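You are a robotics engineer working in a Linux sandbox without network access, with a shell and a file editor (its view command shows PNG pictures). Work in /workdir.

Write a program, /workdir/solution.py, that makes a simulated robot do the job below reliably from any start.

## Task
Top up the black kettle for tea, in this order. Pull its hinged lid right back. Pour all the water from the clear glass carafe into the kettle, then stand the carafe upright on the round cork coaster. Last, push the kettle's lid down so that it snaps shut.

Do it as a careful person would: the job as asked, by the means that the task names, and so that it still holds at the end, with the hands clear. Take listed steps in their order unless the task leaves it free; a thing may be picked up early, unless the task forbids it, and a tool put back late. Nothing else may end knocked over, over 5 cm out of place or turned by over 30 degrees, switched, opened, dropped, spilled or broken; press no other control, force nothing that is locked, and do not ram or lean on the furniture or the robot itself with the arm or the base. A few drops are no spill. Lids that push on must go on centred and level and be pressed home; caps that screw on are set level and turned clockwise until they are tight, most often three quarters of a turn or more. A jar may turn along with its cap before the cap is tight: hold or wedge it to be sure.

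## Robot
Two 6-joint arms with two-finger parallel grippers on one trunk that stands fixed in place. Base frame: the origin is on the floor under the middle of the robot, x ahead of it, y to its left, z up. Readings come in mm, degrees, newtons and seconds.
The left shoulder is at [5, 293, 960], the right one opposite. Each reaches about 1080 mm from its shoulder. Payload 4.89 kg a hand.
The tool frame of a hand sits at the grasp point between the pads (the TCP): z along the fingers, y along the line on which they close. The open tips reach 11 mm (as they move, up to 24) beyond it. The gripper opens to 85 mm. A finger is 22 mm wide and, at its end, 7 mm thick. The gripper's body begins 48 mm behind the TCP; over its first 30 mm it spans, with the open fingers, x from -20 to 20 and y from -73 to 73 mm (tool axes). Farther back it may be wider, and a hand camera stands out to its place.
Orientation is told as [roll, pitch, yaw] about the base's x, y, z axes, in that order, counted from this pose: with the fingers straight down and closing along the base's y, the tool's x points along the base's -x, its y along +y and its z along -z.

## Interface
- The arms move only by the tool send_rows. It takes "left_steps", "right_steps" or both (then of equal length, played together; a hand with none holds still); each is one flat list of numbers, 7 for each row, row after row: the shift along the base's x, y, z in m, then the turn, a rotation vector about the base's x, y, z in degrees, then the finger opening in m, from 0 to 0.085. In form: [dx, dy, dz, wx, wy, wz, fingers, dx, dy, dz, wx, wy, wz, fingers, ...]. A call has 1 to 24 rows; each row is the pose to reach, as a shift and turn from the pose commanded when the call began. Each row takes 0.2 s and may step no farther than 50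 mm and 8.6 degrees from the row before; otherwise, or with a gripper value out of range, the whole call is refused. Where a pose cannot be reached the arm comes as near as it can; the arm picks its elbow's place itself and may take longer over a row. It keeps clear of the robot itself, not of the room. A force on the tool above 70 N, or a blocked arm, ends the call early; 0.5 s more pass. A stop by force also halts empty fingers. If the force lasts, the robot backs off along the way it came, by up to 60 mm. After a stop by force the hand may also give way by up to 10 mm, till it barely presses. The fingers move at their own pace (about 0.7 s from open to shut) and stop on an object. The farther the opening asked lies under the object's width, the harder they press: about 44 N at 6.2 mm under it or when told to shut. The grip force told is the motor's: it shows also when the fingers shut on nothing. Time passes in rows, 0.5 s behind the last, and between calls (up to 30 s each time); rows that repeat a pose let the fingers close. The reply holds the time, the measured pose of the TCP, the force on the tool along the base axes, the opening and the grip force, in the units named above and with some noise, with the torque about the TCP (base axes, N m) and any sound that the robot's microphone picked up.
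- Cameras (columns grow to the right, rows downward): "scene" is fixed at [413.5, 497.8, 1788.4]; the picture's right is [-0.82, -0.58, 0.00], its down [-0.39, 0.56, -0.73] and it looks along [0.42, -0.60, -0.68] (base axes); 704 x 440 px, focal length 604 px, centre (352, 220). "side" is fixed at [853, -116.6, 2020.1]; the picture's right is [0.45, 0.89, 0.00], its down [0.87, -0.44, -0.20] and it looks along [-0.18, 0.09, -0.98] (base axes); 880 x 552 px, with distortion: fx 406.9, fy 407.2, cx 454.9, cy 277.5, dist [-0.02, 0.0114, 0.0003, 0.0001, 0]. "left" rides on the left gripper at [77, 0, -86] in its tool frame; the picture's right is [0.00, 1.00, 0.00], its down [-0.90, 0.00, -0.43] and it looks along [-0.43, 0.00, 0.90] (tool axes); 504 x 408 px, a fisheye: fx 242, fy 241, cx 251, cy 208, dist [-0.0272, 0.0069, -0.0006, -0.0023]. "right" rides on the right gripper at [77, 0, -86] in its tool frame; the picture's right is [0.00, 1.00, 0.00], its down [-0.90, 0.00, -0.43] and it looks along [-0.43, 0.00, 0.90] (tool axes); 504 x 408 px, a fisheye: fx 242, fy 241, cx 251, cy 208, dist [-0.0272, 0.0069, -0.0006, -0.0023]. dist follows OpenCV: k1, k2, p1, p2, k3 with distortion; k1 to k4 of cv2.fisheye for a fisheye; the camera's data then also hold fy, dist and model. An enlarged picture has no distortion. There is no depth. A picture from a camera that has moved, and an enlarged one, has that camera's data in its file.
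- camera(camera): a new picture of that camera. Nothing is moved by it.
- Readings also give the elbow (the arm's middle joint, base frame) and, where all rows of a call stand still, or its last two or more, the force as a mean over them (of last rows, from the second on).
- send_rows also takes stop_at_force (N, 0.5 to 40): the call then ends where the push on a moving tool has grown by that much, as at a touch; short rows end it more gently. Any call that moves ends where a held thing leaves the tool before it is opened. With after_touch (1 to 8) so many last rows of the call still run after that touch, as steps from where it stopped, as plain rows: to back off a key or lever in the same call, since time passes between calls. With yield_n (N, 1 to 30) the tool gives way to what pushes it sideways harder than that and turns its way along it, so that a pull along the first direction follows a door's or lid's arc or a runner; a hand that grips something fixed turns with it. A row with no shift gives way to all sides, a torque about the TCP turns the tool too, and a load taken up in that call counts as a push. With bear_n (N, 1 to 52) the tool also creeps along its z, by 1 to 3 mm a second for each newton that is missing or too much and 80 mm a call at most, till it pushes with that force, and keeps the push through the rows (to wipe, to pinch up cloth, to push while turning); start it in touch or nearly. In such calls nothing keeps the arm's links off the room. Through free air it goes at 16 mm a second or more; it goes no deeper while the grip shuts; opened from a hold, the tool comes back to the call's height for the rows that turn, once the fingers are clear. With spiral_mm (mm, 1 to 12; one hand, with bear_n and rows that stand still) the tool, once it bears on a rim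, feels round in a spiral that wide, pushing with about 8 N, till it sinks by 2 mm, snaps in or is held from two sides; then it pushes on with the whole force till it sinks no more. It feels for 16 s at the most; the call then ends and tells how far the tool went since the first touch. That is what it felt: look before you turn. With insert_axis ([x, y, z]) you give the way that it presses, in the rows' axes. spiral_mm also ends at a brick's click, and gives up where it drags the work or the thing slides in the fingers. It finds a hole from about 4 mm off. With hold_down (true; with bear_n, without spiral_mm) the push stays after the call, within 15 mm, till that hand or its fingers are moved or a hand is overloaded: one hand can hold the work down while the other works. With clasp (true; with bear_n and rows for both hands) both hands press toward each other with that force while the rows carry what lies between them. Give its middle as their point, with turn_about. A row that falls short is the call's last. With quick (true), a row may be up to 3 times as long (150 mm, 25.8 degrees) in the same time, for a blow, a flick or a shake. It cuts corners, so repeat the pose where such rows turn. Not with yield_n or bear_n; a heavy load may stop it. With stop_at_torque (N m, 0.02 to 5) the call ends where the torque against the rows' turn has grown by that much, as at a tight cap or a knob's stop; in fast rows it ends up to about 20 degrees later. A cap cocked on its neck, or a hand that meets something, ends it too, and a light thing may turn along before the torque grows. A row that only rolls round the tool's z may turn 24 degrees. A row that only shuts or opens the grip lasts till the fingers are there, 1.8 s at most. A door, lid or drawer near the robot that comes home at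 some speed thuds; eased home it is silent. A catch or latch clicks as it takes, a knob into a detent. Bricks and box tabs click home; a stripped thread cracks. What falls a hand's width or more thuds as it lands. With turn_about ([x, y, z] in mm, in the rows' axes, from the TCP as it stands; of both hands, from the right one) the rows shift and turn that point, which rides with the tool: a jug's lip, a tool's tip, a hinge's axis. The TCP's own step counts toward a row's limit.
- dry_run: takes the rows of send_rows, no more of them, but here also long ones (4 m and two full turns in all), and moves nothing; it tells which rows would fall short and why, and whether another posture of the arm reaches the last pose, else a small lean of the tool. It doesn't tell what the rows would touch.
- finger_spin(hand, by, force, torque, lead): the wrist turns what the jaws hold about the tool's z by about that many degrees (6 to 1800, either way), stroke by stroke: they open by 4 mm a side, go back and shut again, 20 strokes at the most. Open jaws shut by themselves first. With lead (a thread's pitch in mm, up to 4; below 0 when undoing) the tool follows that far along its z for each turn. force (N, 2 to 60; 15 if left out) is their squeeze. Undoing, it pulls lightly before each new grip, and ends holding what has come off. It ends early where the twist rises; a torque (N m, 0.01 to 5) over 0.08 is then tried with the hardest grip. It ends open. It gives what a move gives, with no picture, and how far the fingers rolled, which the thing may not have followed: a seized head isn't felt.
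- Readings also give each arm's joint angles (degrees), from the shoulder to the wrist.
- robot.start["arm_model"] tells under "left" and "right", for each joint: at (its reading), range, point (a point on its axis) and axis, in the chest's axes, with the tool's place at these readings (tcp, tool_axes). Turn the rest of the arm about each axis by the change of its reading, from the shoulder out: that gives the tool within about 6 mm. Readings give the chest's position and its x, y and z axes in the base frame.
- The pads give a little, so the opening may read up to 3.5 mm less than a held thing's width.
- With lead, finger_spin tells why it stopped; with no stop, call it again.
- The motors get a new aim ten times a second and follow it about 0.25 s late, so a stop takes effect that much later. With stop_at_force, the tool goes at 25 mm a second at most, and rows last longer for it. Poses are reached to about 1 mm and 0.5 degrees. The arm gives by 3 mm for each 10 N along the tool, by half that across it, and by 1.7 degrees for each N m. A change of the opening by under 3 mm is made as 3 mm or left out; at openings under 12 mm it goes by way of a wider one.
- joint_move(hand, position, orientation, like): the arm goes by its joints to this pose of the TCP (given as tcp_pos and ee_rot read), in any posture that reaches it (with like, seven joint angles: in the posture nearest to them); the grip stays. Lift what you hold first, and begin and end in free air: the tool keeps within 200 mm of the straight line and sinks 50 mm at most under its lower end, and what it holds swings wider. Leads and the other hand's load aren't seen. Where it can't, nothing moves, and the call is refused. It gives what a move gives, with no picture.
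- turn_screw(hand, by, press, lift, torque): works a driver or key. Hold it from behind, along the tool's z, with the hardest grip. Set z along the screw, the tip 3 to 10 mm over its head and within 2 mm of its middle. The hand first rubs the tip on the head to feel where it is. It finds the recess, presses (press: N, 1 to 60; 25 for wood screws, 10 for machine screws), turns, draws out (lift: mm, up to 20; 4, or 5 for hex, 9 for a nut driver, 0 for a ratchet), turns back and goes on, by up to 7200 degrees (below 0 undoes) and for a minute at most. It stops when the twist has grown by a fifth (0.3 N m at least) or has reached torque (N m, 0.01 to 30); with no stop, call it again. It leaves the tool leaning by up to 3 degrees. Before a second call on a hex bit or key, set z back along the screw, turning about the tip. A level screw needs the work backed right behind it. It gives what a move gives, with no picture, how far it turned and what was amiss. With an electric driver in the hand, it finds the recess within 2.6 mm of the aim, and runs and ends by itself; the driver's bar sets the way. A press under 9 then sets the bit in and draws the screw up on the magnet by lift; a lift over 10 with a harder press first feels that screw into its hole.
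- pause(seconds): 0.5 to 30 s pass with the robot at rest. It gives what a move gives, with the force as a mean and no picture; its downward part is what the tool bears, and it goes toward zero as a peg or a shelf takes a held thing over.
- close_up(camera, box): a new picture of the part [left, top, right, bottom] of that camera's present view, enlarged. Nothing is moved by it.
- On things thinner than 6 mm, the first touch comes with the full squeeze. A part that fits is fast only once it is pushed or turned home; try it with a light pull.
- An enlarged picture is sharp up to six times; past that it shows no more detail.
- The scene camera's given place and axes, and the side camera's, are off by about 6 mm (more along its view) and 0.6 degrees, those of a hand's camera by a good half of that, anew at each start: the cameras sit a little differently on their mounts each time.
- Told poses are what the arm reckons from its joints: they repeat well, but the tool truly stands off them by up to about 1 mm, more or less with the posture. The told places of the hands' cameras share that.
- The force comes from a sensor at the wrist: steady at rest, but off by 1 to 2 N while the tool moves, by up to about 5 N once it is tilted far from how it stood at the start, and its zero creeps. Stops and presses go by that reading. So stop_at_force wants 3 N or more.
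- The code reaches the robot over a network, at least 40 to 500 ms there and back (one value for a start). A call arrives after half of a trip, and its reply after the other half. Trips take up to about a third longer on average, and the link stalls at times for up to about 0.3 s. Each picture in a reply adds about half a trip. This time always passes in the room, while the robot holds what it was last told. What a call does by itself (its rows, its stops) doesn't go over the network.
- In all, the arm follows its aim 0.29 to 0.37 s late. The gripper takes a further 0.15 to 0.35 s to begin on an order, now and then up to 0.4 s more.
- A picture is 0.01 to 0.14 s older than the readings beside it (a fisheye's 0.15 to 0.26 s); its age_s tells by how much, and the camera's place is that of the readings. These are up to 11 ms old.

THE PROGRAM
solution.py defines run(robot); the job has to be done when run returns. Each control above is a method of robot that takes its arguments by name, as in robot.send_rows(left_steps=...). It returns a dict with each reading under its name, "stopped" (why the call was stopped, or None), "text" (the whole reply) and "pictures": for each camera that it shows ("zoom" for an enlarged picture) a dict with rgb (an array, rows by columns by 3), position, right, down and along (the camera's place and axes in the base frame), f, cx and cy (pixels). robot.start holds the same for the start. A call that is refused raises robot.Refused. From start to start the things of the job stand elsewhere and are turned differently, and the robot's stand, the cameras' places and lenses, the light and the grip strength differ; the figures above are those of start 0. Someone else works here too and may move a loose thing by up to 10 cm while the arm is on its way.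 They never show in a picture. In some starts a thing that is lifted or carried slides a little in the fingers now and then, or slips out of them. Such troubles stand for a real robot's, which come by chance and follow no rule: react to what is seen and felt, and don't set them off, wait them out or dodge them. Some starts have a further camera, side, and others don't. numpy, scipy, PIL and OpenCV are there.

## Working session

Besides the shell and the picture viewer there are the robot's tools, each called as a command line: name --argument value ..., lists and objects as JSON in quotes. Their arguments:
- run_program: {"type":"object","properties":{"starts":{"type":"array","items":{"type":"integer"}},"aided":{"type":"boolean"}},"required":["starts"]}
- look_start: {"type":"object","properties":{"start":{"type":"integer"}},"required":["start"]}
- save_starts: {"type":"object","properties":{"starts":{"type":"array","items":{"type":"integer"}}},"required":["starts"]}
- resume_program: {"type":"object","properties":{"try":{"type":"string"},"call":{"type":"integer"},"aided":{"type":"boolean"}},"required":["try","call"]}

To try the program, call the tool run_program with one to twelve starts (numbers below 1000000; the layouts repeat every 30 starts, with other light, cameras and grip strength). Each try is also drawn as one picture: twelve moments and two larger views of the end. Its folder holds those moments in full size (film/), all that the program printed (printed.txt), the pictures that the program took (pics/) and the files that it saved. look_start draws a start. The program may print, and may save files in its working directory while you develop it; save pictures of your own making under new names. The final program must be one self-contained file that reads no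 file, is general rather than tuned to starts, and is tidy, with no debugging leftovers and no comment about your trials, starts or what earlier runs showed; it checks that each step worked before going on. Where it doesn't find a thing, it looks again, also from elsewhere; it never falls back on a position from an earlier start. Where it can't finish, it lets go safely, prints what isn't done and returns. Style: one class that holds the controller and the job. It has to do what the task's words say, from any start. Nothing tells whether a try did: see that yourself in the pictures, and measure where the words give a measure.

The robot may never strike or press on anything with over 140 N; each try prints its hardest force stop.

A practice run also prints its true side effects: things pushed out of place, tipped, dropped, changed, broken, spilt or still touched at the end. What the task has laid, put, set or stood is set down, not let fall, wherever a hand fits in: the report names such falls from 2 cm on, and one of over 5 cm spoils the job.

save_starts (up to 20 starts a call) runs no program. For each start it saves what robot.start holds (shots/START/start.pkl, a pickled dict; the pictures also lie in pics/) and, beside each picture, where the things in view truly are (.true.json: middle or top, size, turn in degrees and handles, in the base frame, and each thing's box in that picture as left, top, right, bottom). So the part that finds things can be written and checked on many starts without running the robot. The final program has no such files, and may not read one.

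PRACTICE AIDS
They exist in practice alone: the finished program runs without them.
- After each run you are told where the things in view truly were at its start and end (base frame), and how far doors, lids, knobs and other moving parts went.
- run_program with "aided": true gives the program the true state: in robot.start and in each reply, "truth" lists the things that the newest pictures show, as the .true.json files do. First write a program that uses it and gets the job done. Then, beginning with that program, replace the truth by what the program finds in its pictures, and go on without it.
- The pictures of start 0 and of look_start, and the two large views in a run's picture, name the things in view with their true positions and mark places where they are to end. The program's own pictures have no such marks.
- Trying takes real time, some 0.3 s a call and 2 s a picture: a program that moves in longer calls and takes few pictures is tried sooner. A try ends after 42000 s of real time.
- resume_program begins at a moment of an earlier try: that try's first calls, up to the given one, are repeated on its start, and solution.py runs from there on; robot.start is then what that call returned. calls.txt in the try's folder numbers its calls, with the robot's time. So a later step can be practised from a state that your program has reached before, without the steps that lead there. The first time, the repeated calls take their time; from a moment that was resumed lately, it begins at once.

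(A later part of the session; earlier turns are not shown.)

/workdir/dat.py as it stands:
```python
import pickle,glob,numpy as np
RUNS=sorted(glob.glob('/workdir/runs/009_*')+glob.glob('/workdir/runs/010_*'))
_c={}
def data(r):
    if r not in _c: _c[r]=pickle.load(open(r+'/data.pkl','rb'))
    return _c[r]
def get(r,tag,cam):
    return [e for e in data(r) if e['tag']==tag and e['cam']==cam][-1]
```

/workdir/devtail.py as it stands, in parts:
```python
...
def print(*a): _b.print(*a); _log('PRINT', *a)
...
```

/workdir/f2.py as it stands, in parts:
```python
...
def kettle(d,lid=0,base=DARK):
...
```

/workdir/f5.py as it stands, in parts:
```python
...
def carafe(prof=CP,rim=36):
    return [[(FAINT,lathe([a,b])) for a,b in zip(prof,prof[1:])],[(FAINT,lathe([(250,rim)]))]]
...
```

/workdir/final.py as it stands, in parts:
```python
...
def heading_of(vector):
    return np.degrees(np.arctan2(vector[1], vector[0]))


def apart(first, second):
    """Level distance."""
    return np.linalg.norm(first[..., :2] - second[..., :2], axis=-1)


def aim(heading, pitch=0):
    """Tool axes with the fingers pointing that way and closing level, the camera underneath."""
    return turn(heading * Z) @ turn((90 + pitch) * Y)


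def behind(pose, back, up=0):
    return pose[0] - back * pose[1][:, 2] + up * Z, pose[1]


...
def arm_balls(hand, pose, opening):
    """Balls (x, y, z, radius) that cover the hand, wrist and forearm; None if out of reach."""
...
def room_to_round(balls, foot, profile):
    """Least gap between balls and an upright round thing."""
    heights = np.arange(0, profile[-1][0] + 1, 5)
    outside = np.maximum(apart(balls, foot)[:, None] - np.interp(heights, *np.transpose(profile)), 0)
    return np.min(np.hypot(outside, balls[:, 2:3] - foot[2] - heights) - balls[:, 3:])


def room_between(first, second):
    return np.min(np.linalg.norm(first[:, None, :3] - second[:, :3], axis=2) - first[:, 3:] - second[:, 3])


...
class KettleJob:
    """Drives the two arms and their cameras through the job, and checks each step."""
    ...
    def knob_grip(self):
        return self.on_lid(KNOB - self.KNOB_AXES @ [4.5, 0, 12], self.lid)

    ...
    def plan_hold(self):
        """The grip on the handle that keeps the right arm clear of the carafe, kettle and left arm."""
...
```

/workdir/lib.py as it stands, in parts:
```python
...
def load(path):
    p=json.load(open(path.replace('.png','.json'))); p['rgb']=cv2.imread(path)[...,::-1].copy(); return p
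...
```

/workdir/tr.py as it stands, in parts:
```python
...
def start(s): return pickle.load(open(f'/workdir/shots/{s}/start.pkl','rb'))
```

```bash
cd /workdir; cut -c1-190 runs/011_start12/log.txt; grep -v '^   ' runs/011_start14/log.txt | cut -c1-190
```

```text
    2.4 l 7 [454.9, 152.8, 1364.1] F [-2.8, 1.6, -0.2] w 85.1 lid -0.0  
    4.7 r 6 [458.4, -186.2, 1363.4] F [-0.3, -0.5, -2.1] w 85.1 lid -0.0  
see_pads True s0.60 m0.87  2.3s
see_pads True s0.68 m0.85  2.1s
    12.2 l 1 [456.1, 151.7, 1365.3] F [-2.3, 1.3, -0.1] w 85.1 lid -0.0  
    13.5 r 1 [458.1, -186.3, 1362.7] F [0.6, 0.7, -2.3] w 85.1 lid -0.0  
    29.4 l 10 [795.4, 290.1, 1167.7] F [-3.4, 1.4, -0.1] w 85.1 lid -0.0  
    32.5 l 6 [720.3, 171.6, 1168.3] F [-3.7, 0.8, -0.5] w 85.1 lid -0.0  
    35.3 l 4 [750.3, 244.7, 1167.7] F [-4.6, 1.5, -0.9] w 85.1 lid -0.0  
find_kettle True s0.59 s0.49 s0.48 m0.78 K[ 0.3 -0.3 -0.3] yaw-0.2 lid0.1 13.0s
    42.1 l 9 [455.1, 152.1, 1364.9] F [-1.9, 1.4, 0.4] w 85.1 lid -0.0  
    43.4 r 1 [458.6, -186.2, 1362.9] F [1.5, 0.5, -2.3] w 85.1 lid -0.0  
see_coaster True s0.99 s0.95 m0.76 K[ 0.3 -0.3 -0.3] yaw-0.2 lid0.1 O[-0.3 -0.3] 0.2s
    48.8 l 1 [455.5, 152.1, 1364.7] F [-2.2, 1.5, -0.6] w 85.1 lid -0.0  
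    50.1 r 1 [458.6, -186.2, 1363.3] F [0.0, 0.7, -1.9] w 85.1 lid -0.0  
see_carafe True s0.31 s0.55 m0.61 K[ 0.3 -0.3 -0.3] yaw-0.2 lid0.1 O[-0.3 -0.3] C[-0.4 -0.7] 0.4s
    58.7 l 10 [795.8, 287.7, 1172.1] F [-3.8, 2.9, -1.0] w 85.1 lid -0.0  
    62.0 l 7 [720.7, 170.1, 1173.2] F [-4.1, 1.2, -0.6] w 85.1 lid -0.0  
    64.7 l 4 [751.3, 242.4, 1172.5] F [-3.9, 1.1, -1.7] w 85.1 lid -0.0  
see_kettle True s0.56 s0.51 m0.77 K[ 0.   0.1 -0.3] yaw0.1 lid0.4 O[-0.3 -0.3] C[-0.4 -0.7] 2.4s
    69.2 r 1 [458.4, -186.9, 1362.9] F [-0.5, 0.8, -1.7] w 85.1 lid -0.0  
see_carafe True s0.60 m0.63 K[ 0.   0.1 -0.3] yaw0.1 lid0.4 O[-0.3 -0.3] C[ 0.7 -0.5] 0.1s
    74.5 r 15 [845.0, -5.9, 1172.9] F [-0.1, 1.2, -1.3] w 45.2 lid -0.0  
    76.2 r 3 [872.4, 19.7, 1087.8] F [1.1, 0.9, -0.8] w 45.2 lid -0.0  
see_kettle True s0.54 s0.52 m0.80 K[ 0.   0.1 -0.3] yaw0.1 lid-0.0 O[-0.3 -0.3] C[ 0.7 -0.5] 0.8s
    79.7 r 4 [897.5, 45.4, 1045.4] F [0.6, 0.6, -0.6] w 45.2 lid -0.0  
    81.8 r 3 [898.1, 44.7, 1044.6] F [2.8, 0.2, -1.4] w 24.7 lid -0.0  
    pause 83.4 [-4.06, 1.66, -0.94] [1.45, -0.27, -1.2]
    88.9 r 22 [898.0, 44.3, 1044.2] F [4.5, 0.6, 27.8] w 24.7 lid -0.0  
    pause 90.4 [-4.05, 1.7, -0.96] [4.4, 0.51, 28.06]
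hold_kettle   K[ 0.   0.1 -0.3] yaw0.1 lid-0.0 O[-0.3 -0.3] C[ 0.7 -0.5] 1.3s
    93.0 l 3 [838.9, 187.4, 1125.0] F [-5.1, 1.6, -1.2] w 50.5 lid -0.0  
see_knob  m0.61 K[-1.6 -0.3 -0.3] yaw-0.4 lid-0.5 O[-0.3 -0.3] C[ 0.7 -0.5] 0.3s
    96.2 l 5 [890.0, 155.8, 1089.7] F [-3.9, 2.2, -0.7] w 50.5 lid -0.0  
    98.6 l 3 [889.5, 155.8, 1090.5] F [-3.0, 1.8, 0.3] w 23.6 lid -0.0  
    104.0 l 21 [889.6, 148.2, 1104.9] F [-5.2, 2.3, 0.3] w 23.6 lid 10.1  
    105.3 r 1 [898.3, 45.2, 1044.0] F [1.8, 0.1, 1.5] w 24.7 lid 10.4  
    107.6 r 3 [897.9, 45.3, 1042.1] F [0.6, 0.4, -1.7] w 49.0 lid 10.4  
    109.7 r 5 [870.1, 17.9, 1087.3] F [1.2, 0.6, -2.4] w 49.0 lid 10.3  
    111.3 r 2 [845.2, -7.4, 1169.8] F [0.7, 1.3, -0.7] w 49.0 lid 10.3  
    115.4 r 15 [458.4, -186.5, 1362.4] F [0.0, 0.7, -2.7] w 85.1 lid 10.2  
    119.8 l 16 [889.2, 54.9, 1142.8] F [-3.0, 2.4, 1.9] w 23.6 lid 82.0  
    122.7 l 3 [888.3, 53.4, 1143.3] F [-2.3, 0.2, -0.2] w 47.5 lid 81.9  
    124.7 l 4 [838.4, 39.8, 1174.0] F [-3.0, -0.3, -0.5] w 47.5 lid 81.9  
    128.0 l 11 [794.5, 287.6, 1173.0] F [-3.9, 2.2, -1.0] w 85.1 lid 81.9  
    131.4 l 7 [719.4, 170.1, 1173.1] F [-4.2, 0.4, -1.2] w 85.1 lid 81.9  
    134.2 l 4 [749.4, 244.2, 1172.4] F [-4.0, 1.7, -0.8] w 85.1 lid 81.9  
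see_kettle True s0.51 s0.46 m0.79 K[-0.6 -0.  -0.3] yaw0.3 lid-0.7 O[-0.3 -0.3] C[ 0.7 -0.5] 2.0s
open_lid   K[-0.6 -0.  -0.3] yaw0.3 lid-0.7 O[-0.3 -0.3] C[ 0.7 -0.5] 6.3s
    139.3 l 6 [597.3, 95.0, 1299.8] F [-3.2, 2.0, -1.0] w 85.1 lid 81.9  
    142.1 r 8 [754.7, -181.9, 1219.2] F [0.0, 1.1, -2.2] w 85.1 lid 81.9  
see_carafe True s0.54 m0.64 K[-0.6 -0.  -0.3] yaw0.3 lid-0.7 O[-0.3 -0.3] C[-0.1 -0.2] 2.0s
    148.1 r 7 [798.9, -163.6, 1040.7] F [0.5, 1.0, -3.1] w 85.1 lid 81.9  
see_carafe True s0.54 m0.67 K[-0.6 -0.  -0.3] yaw0.3 lid-0.7 O[-0.3 -0.3] C[-0.9 -0.3] 0.1s
    150.8 r 3 [865.3, -134.7, 1040.5] F [0.1, 0.3, -4.0] w 85.1 lid 81.9  
see_carafe True s0.51 m0.65 K[-0.6 -0.  -0.3] yaw0.3 lid-0.7 O[-0.3 -0.3] C[-0.9 -0.6] 0.1s
    153.7 r 4 [923.7, -111.4, 1040.3] F [0.1, 0.1, -3.8] w 85.1 lid 81.9  
    pause 155.2 [-3.14, 2.05, -0.43] [-0.02, 0.12, -3.92]
    157.6 r 3 [923.3, -111.7, 1040.8] F [-0.6, 1.5, -2.6] w 56.6 lid 81.9  
    160.5 r 8 [923.8, -111.8, 1110.0] F [-0.2, 0.2, -12.5] w 55.1 lid 81.9  
    pause 162.1 [-3.09, 1.97, -0.7] [0.24, 0.26, -12.53]
take_carafe   K[-0.6 -0.  -0.3] yaw0.3 lid-0.7 O[-0.3 -0.3] H[0. 0. 3. 0.] [-0.5  0.4  2.1] 2.4s
    164.6 l 7 [729.4, 343.4, 1315.4] F [-2.8, 1.2, -0.1] w 85.1 lid 81.9  
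    169.4 r 18 [746.2, 195.5, 1112.1] F [0.7, 1.1, -11.5] w 55.1 lid 81.9  
    pause 171.0 [-2.13, 1.06, 0.0] [0.67, 1.4, -11.69]
    172.3 r 1 [746.1, 194.0, 1112.8] F [0.4, 0.3, -11.4] w 55.1 lid 81.9  
    173.7 l 1 [730.3, 343.9, 1314.5] F [-2.0, 1.1, 0.0] w 85.1 lid 81.9  
see_kettle True s0.49 s0.56 m0.88 K[-0.6 -0.  -0.3] yaw0.3 lid-0.4 O[-0.3 -0.3] H[0. 0. 3. 0.] [-0.6  0.   1.8] 0.6s
see_held_carafe True s0.52 m0.65 K[-0.6 -0.  -0.3] yaw0.3 lid-0.4 O[-0.3 -0.3] H[ 1.7 -0.2  3.5 -0.5] [0.4 0.7 0.1] 0.8s
    177.2 r 1 [745.5, 194.7, 1114.9] F [0.4, 0.9, -12.2] w 55.1 lid 81.9  
    181.4 r 14 [814.3, 192.1, 1114.3] F [0.5, 1.2, -13.0] w 55.1 lid 81.9  
    182.8 l 1 [729.3, 343.7, 1315.4] F [-1.9, 1.6, -0.2] w 85.1 lid 81.9  
see_kettle True s0.38 s0.42 m0.72 K[-0.6 -0.  -0.3] yaw0.3 lid-0.9 O[-0.3 -0.3] H[ 1.7 -0.2  3.5 -0.5] [0.  0.7 1.3] 0.6s
see_held_carafe True s0.49 m0.56 K[-0.6 -0.  -0.3] yaw0.3 lid-0.9 O[-0.3 -0.3] H[-2.9 -0.7  4.5 -0.1] [ 3.2 -2.   3.4] 1.1s
    186.6 r 1 [810.8, 193.3, 1112.2] F [0.7, 0.6, -11.4] w 55.1 lid 81.9  
    188.8 r 4 [823.5, 189.7, 1119.6] F [0.1, 1.6, -12.4] w 55.5 lid 81.9  
    194.9 r 24 [835.3, 179.6, 1124.3] F [0.0, 1.1, -10.6] w 55.5 lid 81.9  
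    200.8 r 24 [850.3, 163.1, 1136.8] F [0.7, 1.8, -7.7] w 55.5 lid 81.9  
    pause 203.3 [-2.27, 1.41, 0.02] [0.16, 0.8, -7.84]
    pause 205.8 [-2.27, 1.44, 0.05] [0.15, 0.82, -7.82]
    212.0 r 24 [744.2, 193.5, 1110.0] F [-0.2, 1.3, -7.8] w 55.1 lid 81.9  
    pause 213.5 [-2.15, 1.82, -0.31] [-0.1, 1.47, -8.09]
pour   K[-0.6 -0.  -0.3] yaw0.3 lid-0.9 O[-0.3 -0.3] H[-2.9 -0.7  4.5 -0.1] [-2.9 -2.6  4.9] 6.2s
    218.7 r 20 [618.7, -200.9, 1108.2] F [0.1, 0.9, -7.7] w 55.1 lid 81.9  
    221.6 l 9 [535.1, 22.8, 1221.0] F [-1.9, 2.5, 0.5] w 85.1 lid 81.9  
see_coaster True s0.94 m0.87 K[-0.6 -0.  -0.3] yaw0.3 lid-0.9 O[ 0.6 -1.7] H[-2.9 -0.7  4.5 -0.1] [-3.1 -2.9  5. ] 0.2s
see_held_carafe True s0.49 m0.61 K[-0.6 -0.  -0.3] yaw0.3 lid-0.9 O[ 0.6 -1.7] H[ 1.7 -0.3  1.7 -4.5] [-1.1 -1.   0.6] 0.5s
    224.8 r 3 [622.2, -200.8, 1063.7] F [-0.4, 1.3, -8.2] w 55.1 lid 81.9  
    226.1 l 1 [536.2, 22.4, 1219.7] F [-2.4, 2.9, 0.1] w 85.1 lid 81.9  
see_coaster True s0.91 m0.83 K[-0.6 -0.  -0.3] yaw0.3 lid-0.9 O[ 0.8 -2. ] H[ 1.7 -0.3  1.7 -4.5] [-0.4 -0.9 -0.2] 0.2s
see_held_carafe True s0.48 m0.62 K[-0.6 -0.  -0.3] yaw0.3 lid-0.9 O[ 0.8 -2. ] H[ 1.6 -0.3  2.7 -4.1] [-0.  -0.6 -0.1] 0.6s
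    229.1 r 1 [621.0, -200.9, 1060.2] F [0.1, 1.5, -7.9] w 55.1 lid 81.9  
    232.8 r 23 [621.9, -201.0, 1049.2] F [0.6, 1.5, -7.1] w 55.1 lid 81.9 stopped in row 14 (right hand): the force on the tool changed by as much as was asked; the 
    235.1 r 3 [621.6, -200.2, 1049.2] F [1.1, 1.3, -2.5] w 84.7 lid 81.9  
    237.1 r 4 [573.2, -236.1, 1053.6] F [0.8, 1.3, -3.5] w 84.7 lid 81.9  
set_down   K[-0.6 -0.  -0.3] yaw0.3 lid-0.9 O[ 0.8 -2. ] C[-1.2 -0. ] 0.0s
    239.4 r 6 [474.4, -310.8, 1224.1] F [0.6, 0.1, -1.7] w 84.7 lid 81.9  
see_coaster True s0.83 m0.59 K[-0.6 -0.  -0.3] yaw0.3 lid-0.9 O[ 0.6 -1.4] C[-1.2 -0. ] 0.1s
see_carafe True s0.53 m0.55 K[-0.6 -0.  -0.3] yaw0.3 lid-0.9 O[ 0.6 -1.4] C[-0.3  0. ] 0.3s
    245.0 r 5 [442.3, -334.5, 1268.0] F [0.4, 0.6, -2.0] w 84.7 lid 81.9  
    246.6 r 2 [413.4, -356.6, 1349.3] F [0.3, 1.5, -2.4] w 84.7 lid 81.9  
    248.5 r 4 [457.9, -186.2, 1363.1] F [1.1, -0.2, -2.4] w 84.7 lid 81.9  
stand_carafe   K[-0.6 -0.  -0.3] yaw0.3 lid-0.9 O[ 0.6 -1.4] C[-0.3  0. ] 2.1s
    251.4 l 9 [792.8, 285.7, 1173.0] F [-3.9, 1.4, -0.3] w 85.1 lid 81.9  
    254.8 l 7 [718.7, 168.2, 1172.5] F [-3.3, 1.0, -0.7] w 85.1 lid 81.9  
    257.5 l 4 [748.6, 240.3, 1172.2] F [-4.3, 1.7, -0.8] w 85.1 lid 81.9  
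see_kettle True s0.52 s0.46 m0.80 K[-0.7 -0.1 -0.3] yaw0.3 lid-0.8 O[ 0.6 -1.4] C[-0.3  0. ] 1.9s
    263.6 l 11 [836.5, 41.7, 1180.4] F [-3.6, 0.5, -1.0] w 50.5 lid 81.9  
see_knob  m0.78 K[-1.4  0.1 -0.3] yaw0.4 lid-0.3 O[ 0.6 -1.4] C[-0.3  0. ] 0.2s
    266.8 l 5 [889.2, 55.9, 1143.0] F [-3.2, -0.3, -0.1] w 50.5 lid 81.9  
    269.2 l 3 [889.0, 56.0, 1143.1] F [-3.8, -0.5, -0.1] w 23.6 lid 81.9  
    274.7 l 22 [887.7, 153.2, 1095.2] F [-6.2, 3.3, 1.2] w 23.6 lid 3.5  
    277.1 l 3 [888.5, 152.2, 1094.0] F [-3.9, 2.0, -0.6] w 47.5 lid 2.9  
    279.2 l 5 [839.3, 180.0, 1113.9] F [-4.3, 2.0, -0.8] w 47.5 lid 2.9  
    281.2 l 1 [839.2, 181.1, 1128.7] F [-4.6, 1.9, -1.5] w 50.5 lid 2.9  
see_knob  m0.58 K[-1.5 -0.1 -0.3] yaw1.3 lid-0.6 O[ 0.6 -1.4] C[-0.3  0. ] 0.2s
    284.1 l 1 [865.4, 166.8, 1136.9] F [-4.8, 1.6, -0.8] w 0.0 lid 2.9  
    285.5 l 1 [881.5, 158.6, 1116.2] F [-4.7, 1.4, -0.5] w 0.0 lid 2.9  
    291.4 l 24 [881.0, 160.3, 1103.7] F [-2.1, 2.8, 16.2] w 0.0 lid -0.0  click
    292.9 l 1 [882.4, 156.5, 1121.2] F [-4.2, 1.3, -1.1] w 0.0 lid -0.0  
    295.0 l 2 [839.4, 181.2, 1128.8] F [-4.0, 1.9, -1.2] w 49.8 lid -0.0  
see_knob  m0.53 K[-1.  -0.2 -0.3] yaw1.4 lid-0.6 O[ 0.6 -1.4] C[-0.3  0. ] 0.2s
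    298.1 l 5 [789.6, 209.5, 1148.4] F [-3.9, 1.6, -1.3] w 49.8 lid -0.0  
    299.6 l 2 [744.4, 234.5, 1206.4] F [-4.8, 1.9, -0.5] w 49.8 lid -0.0  
    303.2 l 8 [456.0, 151.8, 1365.1] F [-2.0, 1.0, -0.3] w 85.1 lid -0.0  
shut_lid   K[-1.  -0.2 -0.3] yaw1.4 lid-0.6 O[ 0.6 -1.4] C[-0.3  0. ] 2.7s
PRINT Done: the water is in the kettle, the carafe is on the coaster and the lid is shut.
poured 3.5999999999999996
see_pads True s0.51 m0.87  2.3s
see_pads True s0.59 m0.82  2.4s
find_kettle True s0.59 s0.51 s0.56 m0.69 K[ 0.4 -0.1  0.4] yaw-0.2 lid-0.1 12.4s
see_coaster True s0.98 s0.80 m0.62 K[ 0.4 -0.1  0.4] yaw-0.2 lid-0.1 O[ 0.  -0.9] 0.2s
see_carafe True s0.49 s0.62 m0.71 K[ 0.4 -0.1  0.4] yaw-0.2 lid-0.1 O[ 0.  -0.9] C[ 0.4 -0.4] 0.3s
see_kettle True s0.55 s0.53 m0.80 K[0.6 0.1 0.4] yaw-0.3 lid0.2 O[ 0.  -0.9] C[ 0.4 -0.4] 2.0s
see_carafe True s0.67 m0.79 K[0.6 0.1 0.4] yaw-0.3 lid0.2 O[ 0.  -0.9] C[1.2 0. ] 0.1s
see_kettle True s0.53 s0.54 m0.83 K[0.6 0.1 0.4] yaw-0.3 lid0.0 O[ 0.  -0.9] C[1.2 0. ] 0.7s
hold_kettle   K[0.6 0.1 0.4] yaw-0.3 lid0.0 O[ 0.  -0.9] C[1.2 0. ] 1.1s
see_knob  m0.61 K[-0.2  1.5  0.4] yaw-0.7 lid-0.3 O[ 0.  -0.9] C[1.2 0. ] 0.3s
see_kettle True s0.49 s0.46 m0.80 K[-0.8  1.   0.4] yaw0.3 lid-1.0 O[ 0.  -0.9] C[1.2 0. ] 2.1s
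open_lid   K[-0.8  1.   0.4] yaw0.3 lid-1.0 O[ 0.  -0.9] C[1.2 0. ] 5.8s
see_carafe True s0.56 m0.65 K[-0.8  1.   0.4] yaw0.3 lid-1.0 O[ 0.  -0.9] C[-0.2 -0.1] 2.3s
see_carafe True s0.50 m0.66 K[-0.8  1.   0.4] yaw0.3 lid-1.0 O[ 0.  -0.9] C[-0.6 -0.1] 0.2s
see_carafe True s0.49 m0.70 K[-0.8  1.   0.4] yaw0.3 lid-1.0 O[ 0.  -0.9] C[-0.2 -0.4] 0.1s
take_carafe   K[-0.8  1.   0.4] yaw0.3 lid-1.0 O[ 0.  -0.9] H[0. 0. 3. 0.] [-1.1  0.   1.1] 2.7s
see_kettle True s0.45 s0.56 m0.90 K[-0.8  1.   0.4] yaw0.3 lid-0.7 O[ 0.  -0.9] H[0. 0. 3. 0.] [-1.  -0.7  1.2] 0.6s
see_held_carafe True s0.60 m0.78 K[-0.8  1.   0.4] yaw0.3 lid-0.7 O[ 0.  -0.9] H[ 1.4 -0.2  2.4 -0.2] [-1.1 -1.1 -0.2] 0.8s
see_kettle True s0.38 s0.42 m0.71 K[-0.8  1.   0.4] yaw0.3 lid-1.1 O[ 0.  -0.9] H[ 1.4 -0.2  2.4 -0.2] [-1.5 -0.7  0.9] 0.5s
see_held_carafe True s0.55 m0.66 K[-0.8  1.   0.4] yaw0.3 lid-1.1 O[ 0.  -0.9] H[-1.9 -0.6  4.5 -0.2] [ 2.2 -1.5  2.4] 0.9s
pour   K[-0.8  1.   0.4] yaw0.3 lid-1.1 O[ 0.  -0.9] H[-1.9 -0.6  4.5 -0.2] [6.7 5.4 3.3] 6.6s
see_coaster True s0.73 m0.74 K[-0.8  1.   0.4] yaw0.3 lid-1.1 O[ 1.1 -1.5] H[-1.9 -0.6  4.5 -0.2] [7.9 3.8 3.2] 0.2s
see_held_carafe True s0.37 m0.49 K[-0.8  1.   0.4] yaw0.3 lid-1.1 O[ 1.1 -1.5] H[ 0.8 -0.3 -7.6 -2.8] [-0.2  0.1  0.6] 0.7s
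see_coaster True s0.89 m0.76 K[-0.8  1.   0.4] yaw0.3 lid-1.1 O[ 1.2 -1.1] H[ 0.8 -0.3 -7.6 -2.8] [-0.3 -0.1  0.8] 0.2s
see_held_carafe True s0.42 m0.62 K[-0.8  1.   0.4] yaw0.3 lid-1.1 O[ 1.2 -1.1] H[ 0.9 -0.3 -7.7 -2.9] [-0.3 -0.1  0.7] 0.7s
set_down   K[-0.8  1.   0.4] yaw0.3 lid-1.1 O[ 1.2 -1.1] C[2.2 0.9] 0.0s
see_coaster True s0.76 m0.55 K[-0.8  1.   0.4] yaw0.3 lid-1.1 O[ 0.9 -0.6] C[2.2 0.9] 0.1s
see_carafe True s0.52 m0.65 K[-0.8  1.   0.4] yaw0.3 lid-1.1 O[ 0.9 -0.6] C[-0.   0.6] 0.3s
stand_carafe   K[-0.8  1.   0.4] yaw0.3 lid-1.1 O[ 0.9 -0.6] C[-0.   0.6] 2.4s
see_kettle True s0.48 s0.47 m0.82 K[ 1.1 -0.7  0.4] yaw-0.8 lid-1.0 O[ 0.9 -0.6] C[-0.   0.6] 1.8s
see_knob  m0.77 K[ 0.7 -0.   0.4] yaw0.1 lid-0.5 O[ 0.9 -0.6] C[-0.   0.6] 0.2s
see_knob  m0.57 K[-0.6  0.7  0.4] yaw-0.3 lid-0.2 O[ 0.9 -0.6] C[-0.   0.6] 0.2s
see_knob  m0.58 K[-1.1  0.7  0.4] yaw-0.2 lid-0.4 O[ 0.9 -0.6] C[-0.   0.6] 0.2s
shut_lid   K[-1.1  0.7  0.4] yaw-0.2 lid-0.4 O[ 0.9 -0.6] C[-0.   0.6] 2.6s
PRINT Done: the water is in the kettle, the carafe is on the coaster and the lid is shut.
poured 3.69
```

View /workdir/runs/011_start12/film.png

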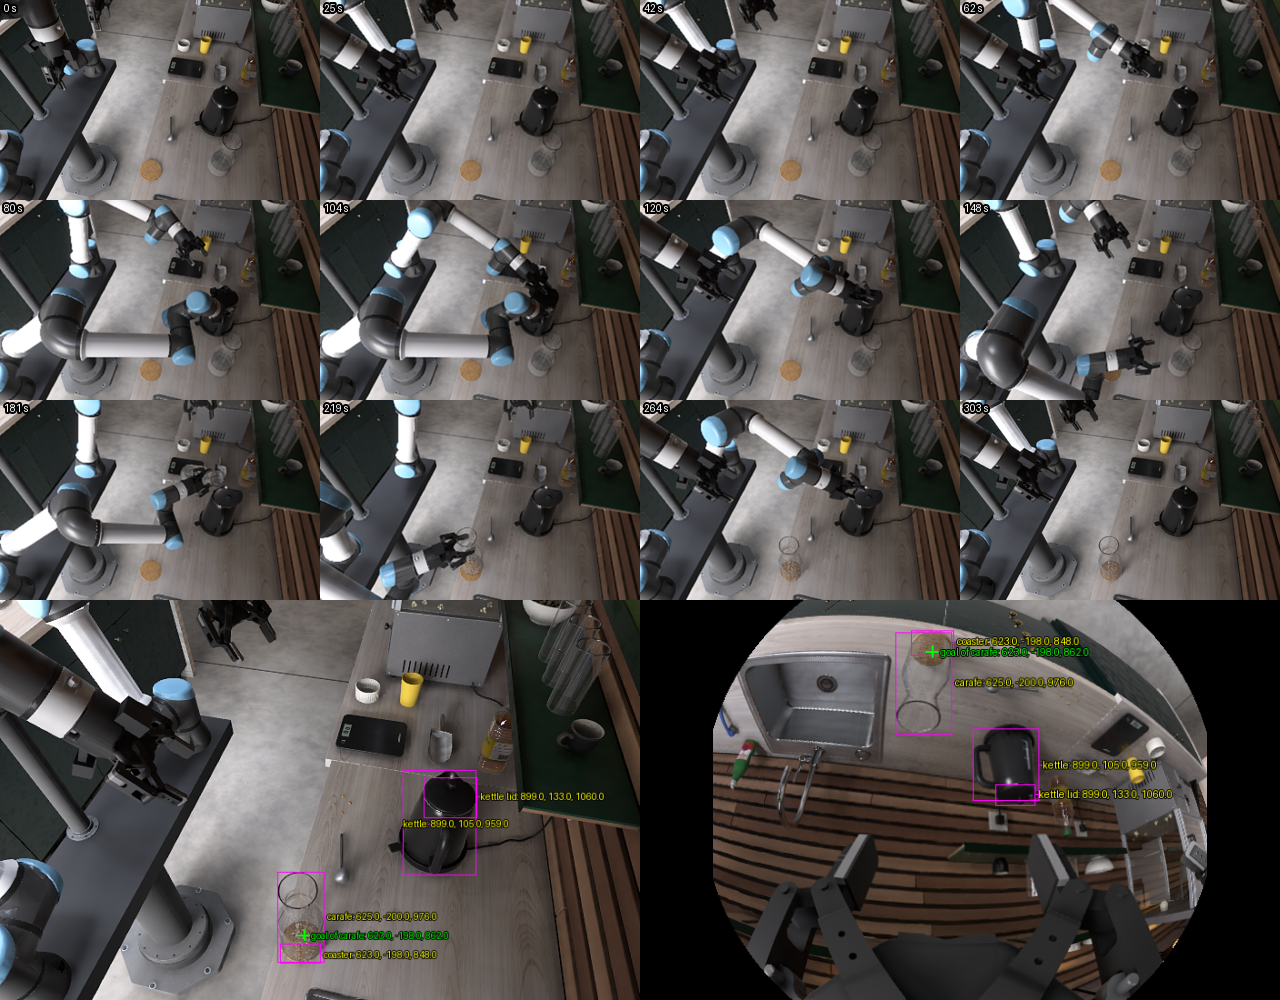

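```bash
cd /workdir && cat > t10.py <<'EOF'
from dat import *
np.set_printoptions(precision=1,suppress=True,linewidth=220)
for r in RUNS:
    s=r[-8:]
    for tag in ('held0','prepour','pour72','hover','hover2'):
        e=get(r,tag,'left');o,R=e['tool']['right'];t=e['truth']['carafe']
        s+=f" {R.T@(np.array(t['centre'])-o)-[71,0,0]} {t['tilt']:.0f}"
    print(s)
EOF
python3 t10.py; python3 - <<'EOF'
import json,glob,numpy as np,pickle,final as F
for s in range(20):
    st=pickle.load(open(f'/workdir/shots/{s}/start.pkl','rb'))
    T={}
    for f in glob.glob(f'/workdir/shots/{s}/pics/*.true.json'):
        d=json.load(open(f))
        for t in (d if isinstance(d,list) else d.get('things',d)): T[t['name']]=t
    j=F.KettleJob.__new__(F.KettleJob)
    j.kettle=np.array(T['kettle lid']['pivot'])+[0,62,-215];j.heading=0;j.lid=0;j.carafe=np.array(T['carafe']['centre'])-[0,0,125]
    j.pose=lambda h:(np.array([458,-186,1363.]),F.aim(17,50.6))
    g=j.plan_hold();b=np.vstack([F.arm_balls('right',F.behind(g,k),45) for k in (0,55)])
    o=np.array(T['coaster']['centre'])
    print(s,j.kettle[:2],j.carafe[:2],o[:2],'dist K-C %.0f K-O %.0f C-O %.0f'%(F.apart(j.kettle,j.carafe),F.apart(j.kettle,o),F.apart(o,j.carafe)),'hold',round(F.heading_of(g[1][:,2])),round(np.degrees(np.arcsin(-g[1][2,2]))),'cam z',g[1][2,0].round(2),'room %.0f %.0f %.0f'%(F.room_to_round(b,j.carafe,F.CARAFE_PROFILE),F.room_to_round(b,j.kettle,F.KETTLE_PROFILE),F.room_between(b,F.arm_balls('left',j.knob_grip(),50))))
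EOF
```

```text
_start11 [1.4 0.4 3.7] 0 [ 2.2 -0.1 -0.8] 2 [ 1.3 -0.5 -8.9] 71 [  1.7   0.1 -13.7] 1 [  1.4   0.1 -14.2] 1
_start30 [ 0.5 -0.2  3.9] 0 [0.9 0.  3.8] 0 [0.5 0.3 3.1] 72 [ 0.4 -0.4  2. ] 1 [ 1.5 -0.5  2. ] 1
_start35 [1.3 0.6 2.9] 0 [ 1.3 -0.3  3.5] 0 [ 0.7 -0.3  2.6] 72 [ 1.5 -0.6  3.3] 0 [1.4 0.5 0.5] 1
9_start8 [ 0.2 -0.6  3.7] 0 [ 0.7 -0.4  2.8] 0 [-0.   0.2  3.7] 71 [ 1.3 -0.3  2.6] 0 [ 0.6 -0.4  2. ] 0
0_start1 [ 0.4 -0.7  3.9] 0 [-0.  -1.   4.1] 0 [-0.3 -0.1  3.5] 71 [ 1.1 -0.9  3.8] 1 [ 0.4 -0.9  2.5] 1
_start10 [ 0.6 -0.9  3.8] 1 [ 1.1 -0.1  3.9] 0 [ 1.5 -0.7  3.8] 71 [1.4 0.1 4.2] 0 [ 0.8 -0.2  4. ] 0
0_start2 [ 1.7 -1.1  3.7] 0 [ 1.6 -1.3 -0.3] 2 [ 1.5 -3.5 -1.5] 70 [ 2.  -1.1 -2. ] 2 [ 3.3 -0.8 -1.1] 1
0_start4 [ 1.2 -0.4  3.1] 0 [ 0.7 -0.6  3. ] 0 [ 2.3 -0.8  2.5] 71 [1.3 0.2 0.3] 2 [ 1.1 -0.1  0.3] 2
0_start5 [ 1.2 -0.3  3.3] 0 [ 0.7 -1.1  3.5] 0 [ 0.6 -0.3  3. ] 71 [ 0.8 -0.2  5. ] 2 [ 0.5 -1.1  4.7] 2
0_start6 [0.  0.8 2.8] 0 [0.1 0.6 2. ] 1 [0.9 1.5 2.5] 71 [0.9 0.2 0.8] 1 [0.8 0.3 1.4] 1
0_start7 [-0.  -0.8  3.3] 0 [ 1.7 -1.1  1.4] 2 [ 0.5 -0.8  1.8] 71 [ 1.5 -0.8 -6.5] 1 [ 1.1 -0.7 -6.6] 1
0_start9 [1.3 0.1 2.9] 0 [ 0.4 -0.7  2.1] 0 [0.6 0.1 1.9] 71 [ 1.3 -1.2  1. ] 1 [ 0.5 -0.5  1. ] 1
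0 [950. 138.] [1060. -228.] [ 760. -207.] dist K-C 382 K-O 394 C-O 301 hold 45 40 cam z 0.41 room 181 42 47
1 [900.  88.] [1062. -166.] [ 609. -224.] dist K-C 301 K-O 427 C-O 457 hold 60 60 cam z 0.42 room 133 39 50
2 [850. 138.] [ 915. -124.] [ 573. -178.] dist K-C 270 K-O 420 C-O 346 hold 60 60 cam z 0.42 room 69 39 50
3 [850.  88.] [ 861. -259.] [ 599. -241.] dist K-C 347 K-O 414 C-O 263 hold 60 60 cam z 0.42 room 114 39 50
4 [850.  88.] [ 836. -248.] [ 757. -100.] dist K-C 336 K-O 210 C-O 168 hold 60 60 cam z 0.42 room 102 39 50
5 [950. 188.] [1014.  -46.] [ 761. -104.] dist K-C 243 K-O 348 C-O 260 hold 45 40 cam z 0.41 room 61 42 47
6 [950. 138.] [1034. -204.] [ 741. -158.] dist K-C 352 K-O 362 C-O 297 hold 45 40 cam z 0.41 room 146 42 47
7 [900.  88.] [1055. -263.] [ 623. -284.] dist K-C 384 K-O 464 C-O 433 hold 60 60 cam z 0.42 room 194 39 50
8 [900. 138.] [785. -73.] [ 642. -160.] dist K-C 240 K-O 394 C-O 167 hold 45 60 cam z 0.33 room 39 37 35
9 [900.  88.] [1000. -159.] [ 700. -268.] dist K-C 266 K-O 408 C-O 319 hold 60 60 cam z 0.42 room 87 39 50
10 [900.  88.] [ 983. -182.] [ 657. -244.] dist K-C 282 K-O 411 C-O 332 hold 60 60 cam z 0.42 room 87 39 50
11 [950. 138.] [ 853. -108.] [ 698. -175.] dist K-C 264 K-O 402 C-O 169 hold 45 50 cam z 0.39 room 31 40 39
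12 [900. 138.] [ 926. -110.] [ 623. -198.] dist K-C 249 K-O 435 C-O 316 hold 45 50 cam z 0.39 room 41 40 39
13 [950. 188.] [918. -71.] [ 749. -154.] dist K-C 261 K-O 397 C-O 188 hold 30 20 cam z 0.18 room 36 36 38
14 [950. 138.] [ 723. -172.] [ 955. -234.] dist K-C 384 K-O 372 C-O 240 hold 45 50 cam z 0.39 room 40 40 39
15 [900. 188.] [ 985. -108.] [ 673. -104.] dist K-C 308 K-O 370 C-O 312 hold 60 50 cam z 0.51 room 100 43 60
16 [850.  88.] [ 826. -164.] [ 659. -243.] dist K-C 253 K-O 382 C-O 185 hold 45 60 cam z 0.33 room 34 37 35
17 [900.  88.] [ 803. -166.] [ 643. -181.] dist K-C 272 K-O 372 C-O 161 hold 60 60 cam z 0.42 room 55 39 50
18 [900.  88.] [ 825. -246.] [ 663. -161.] dist K-C 342 K-O 344 C-O 183 hold 60 60 cam z 0.42 room 84 39 50
19 [950. 138.] [1016. -128.] [ 706. -238.] dist K-C 274 K-O 448 C-O 329 hold 45 40 cam z 0.41 room 80 42 47
```

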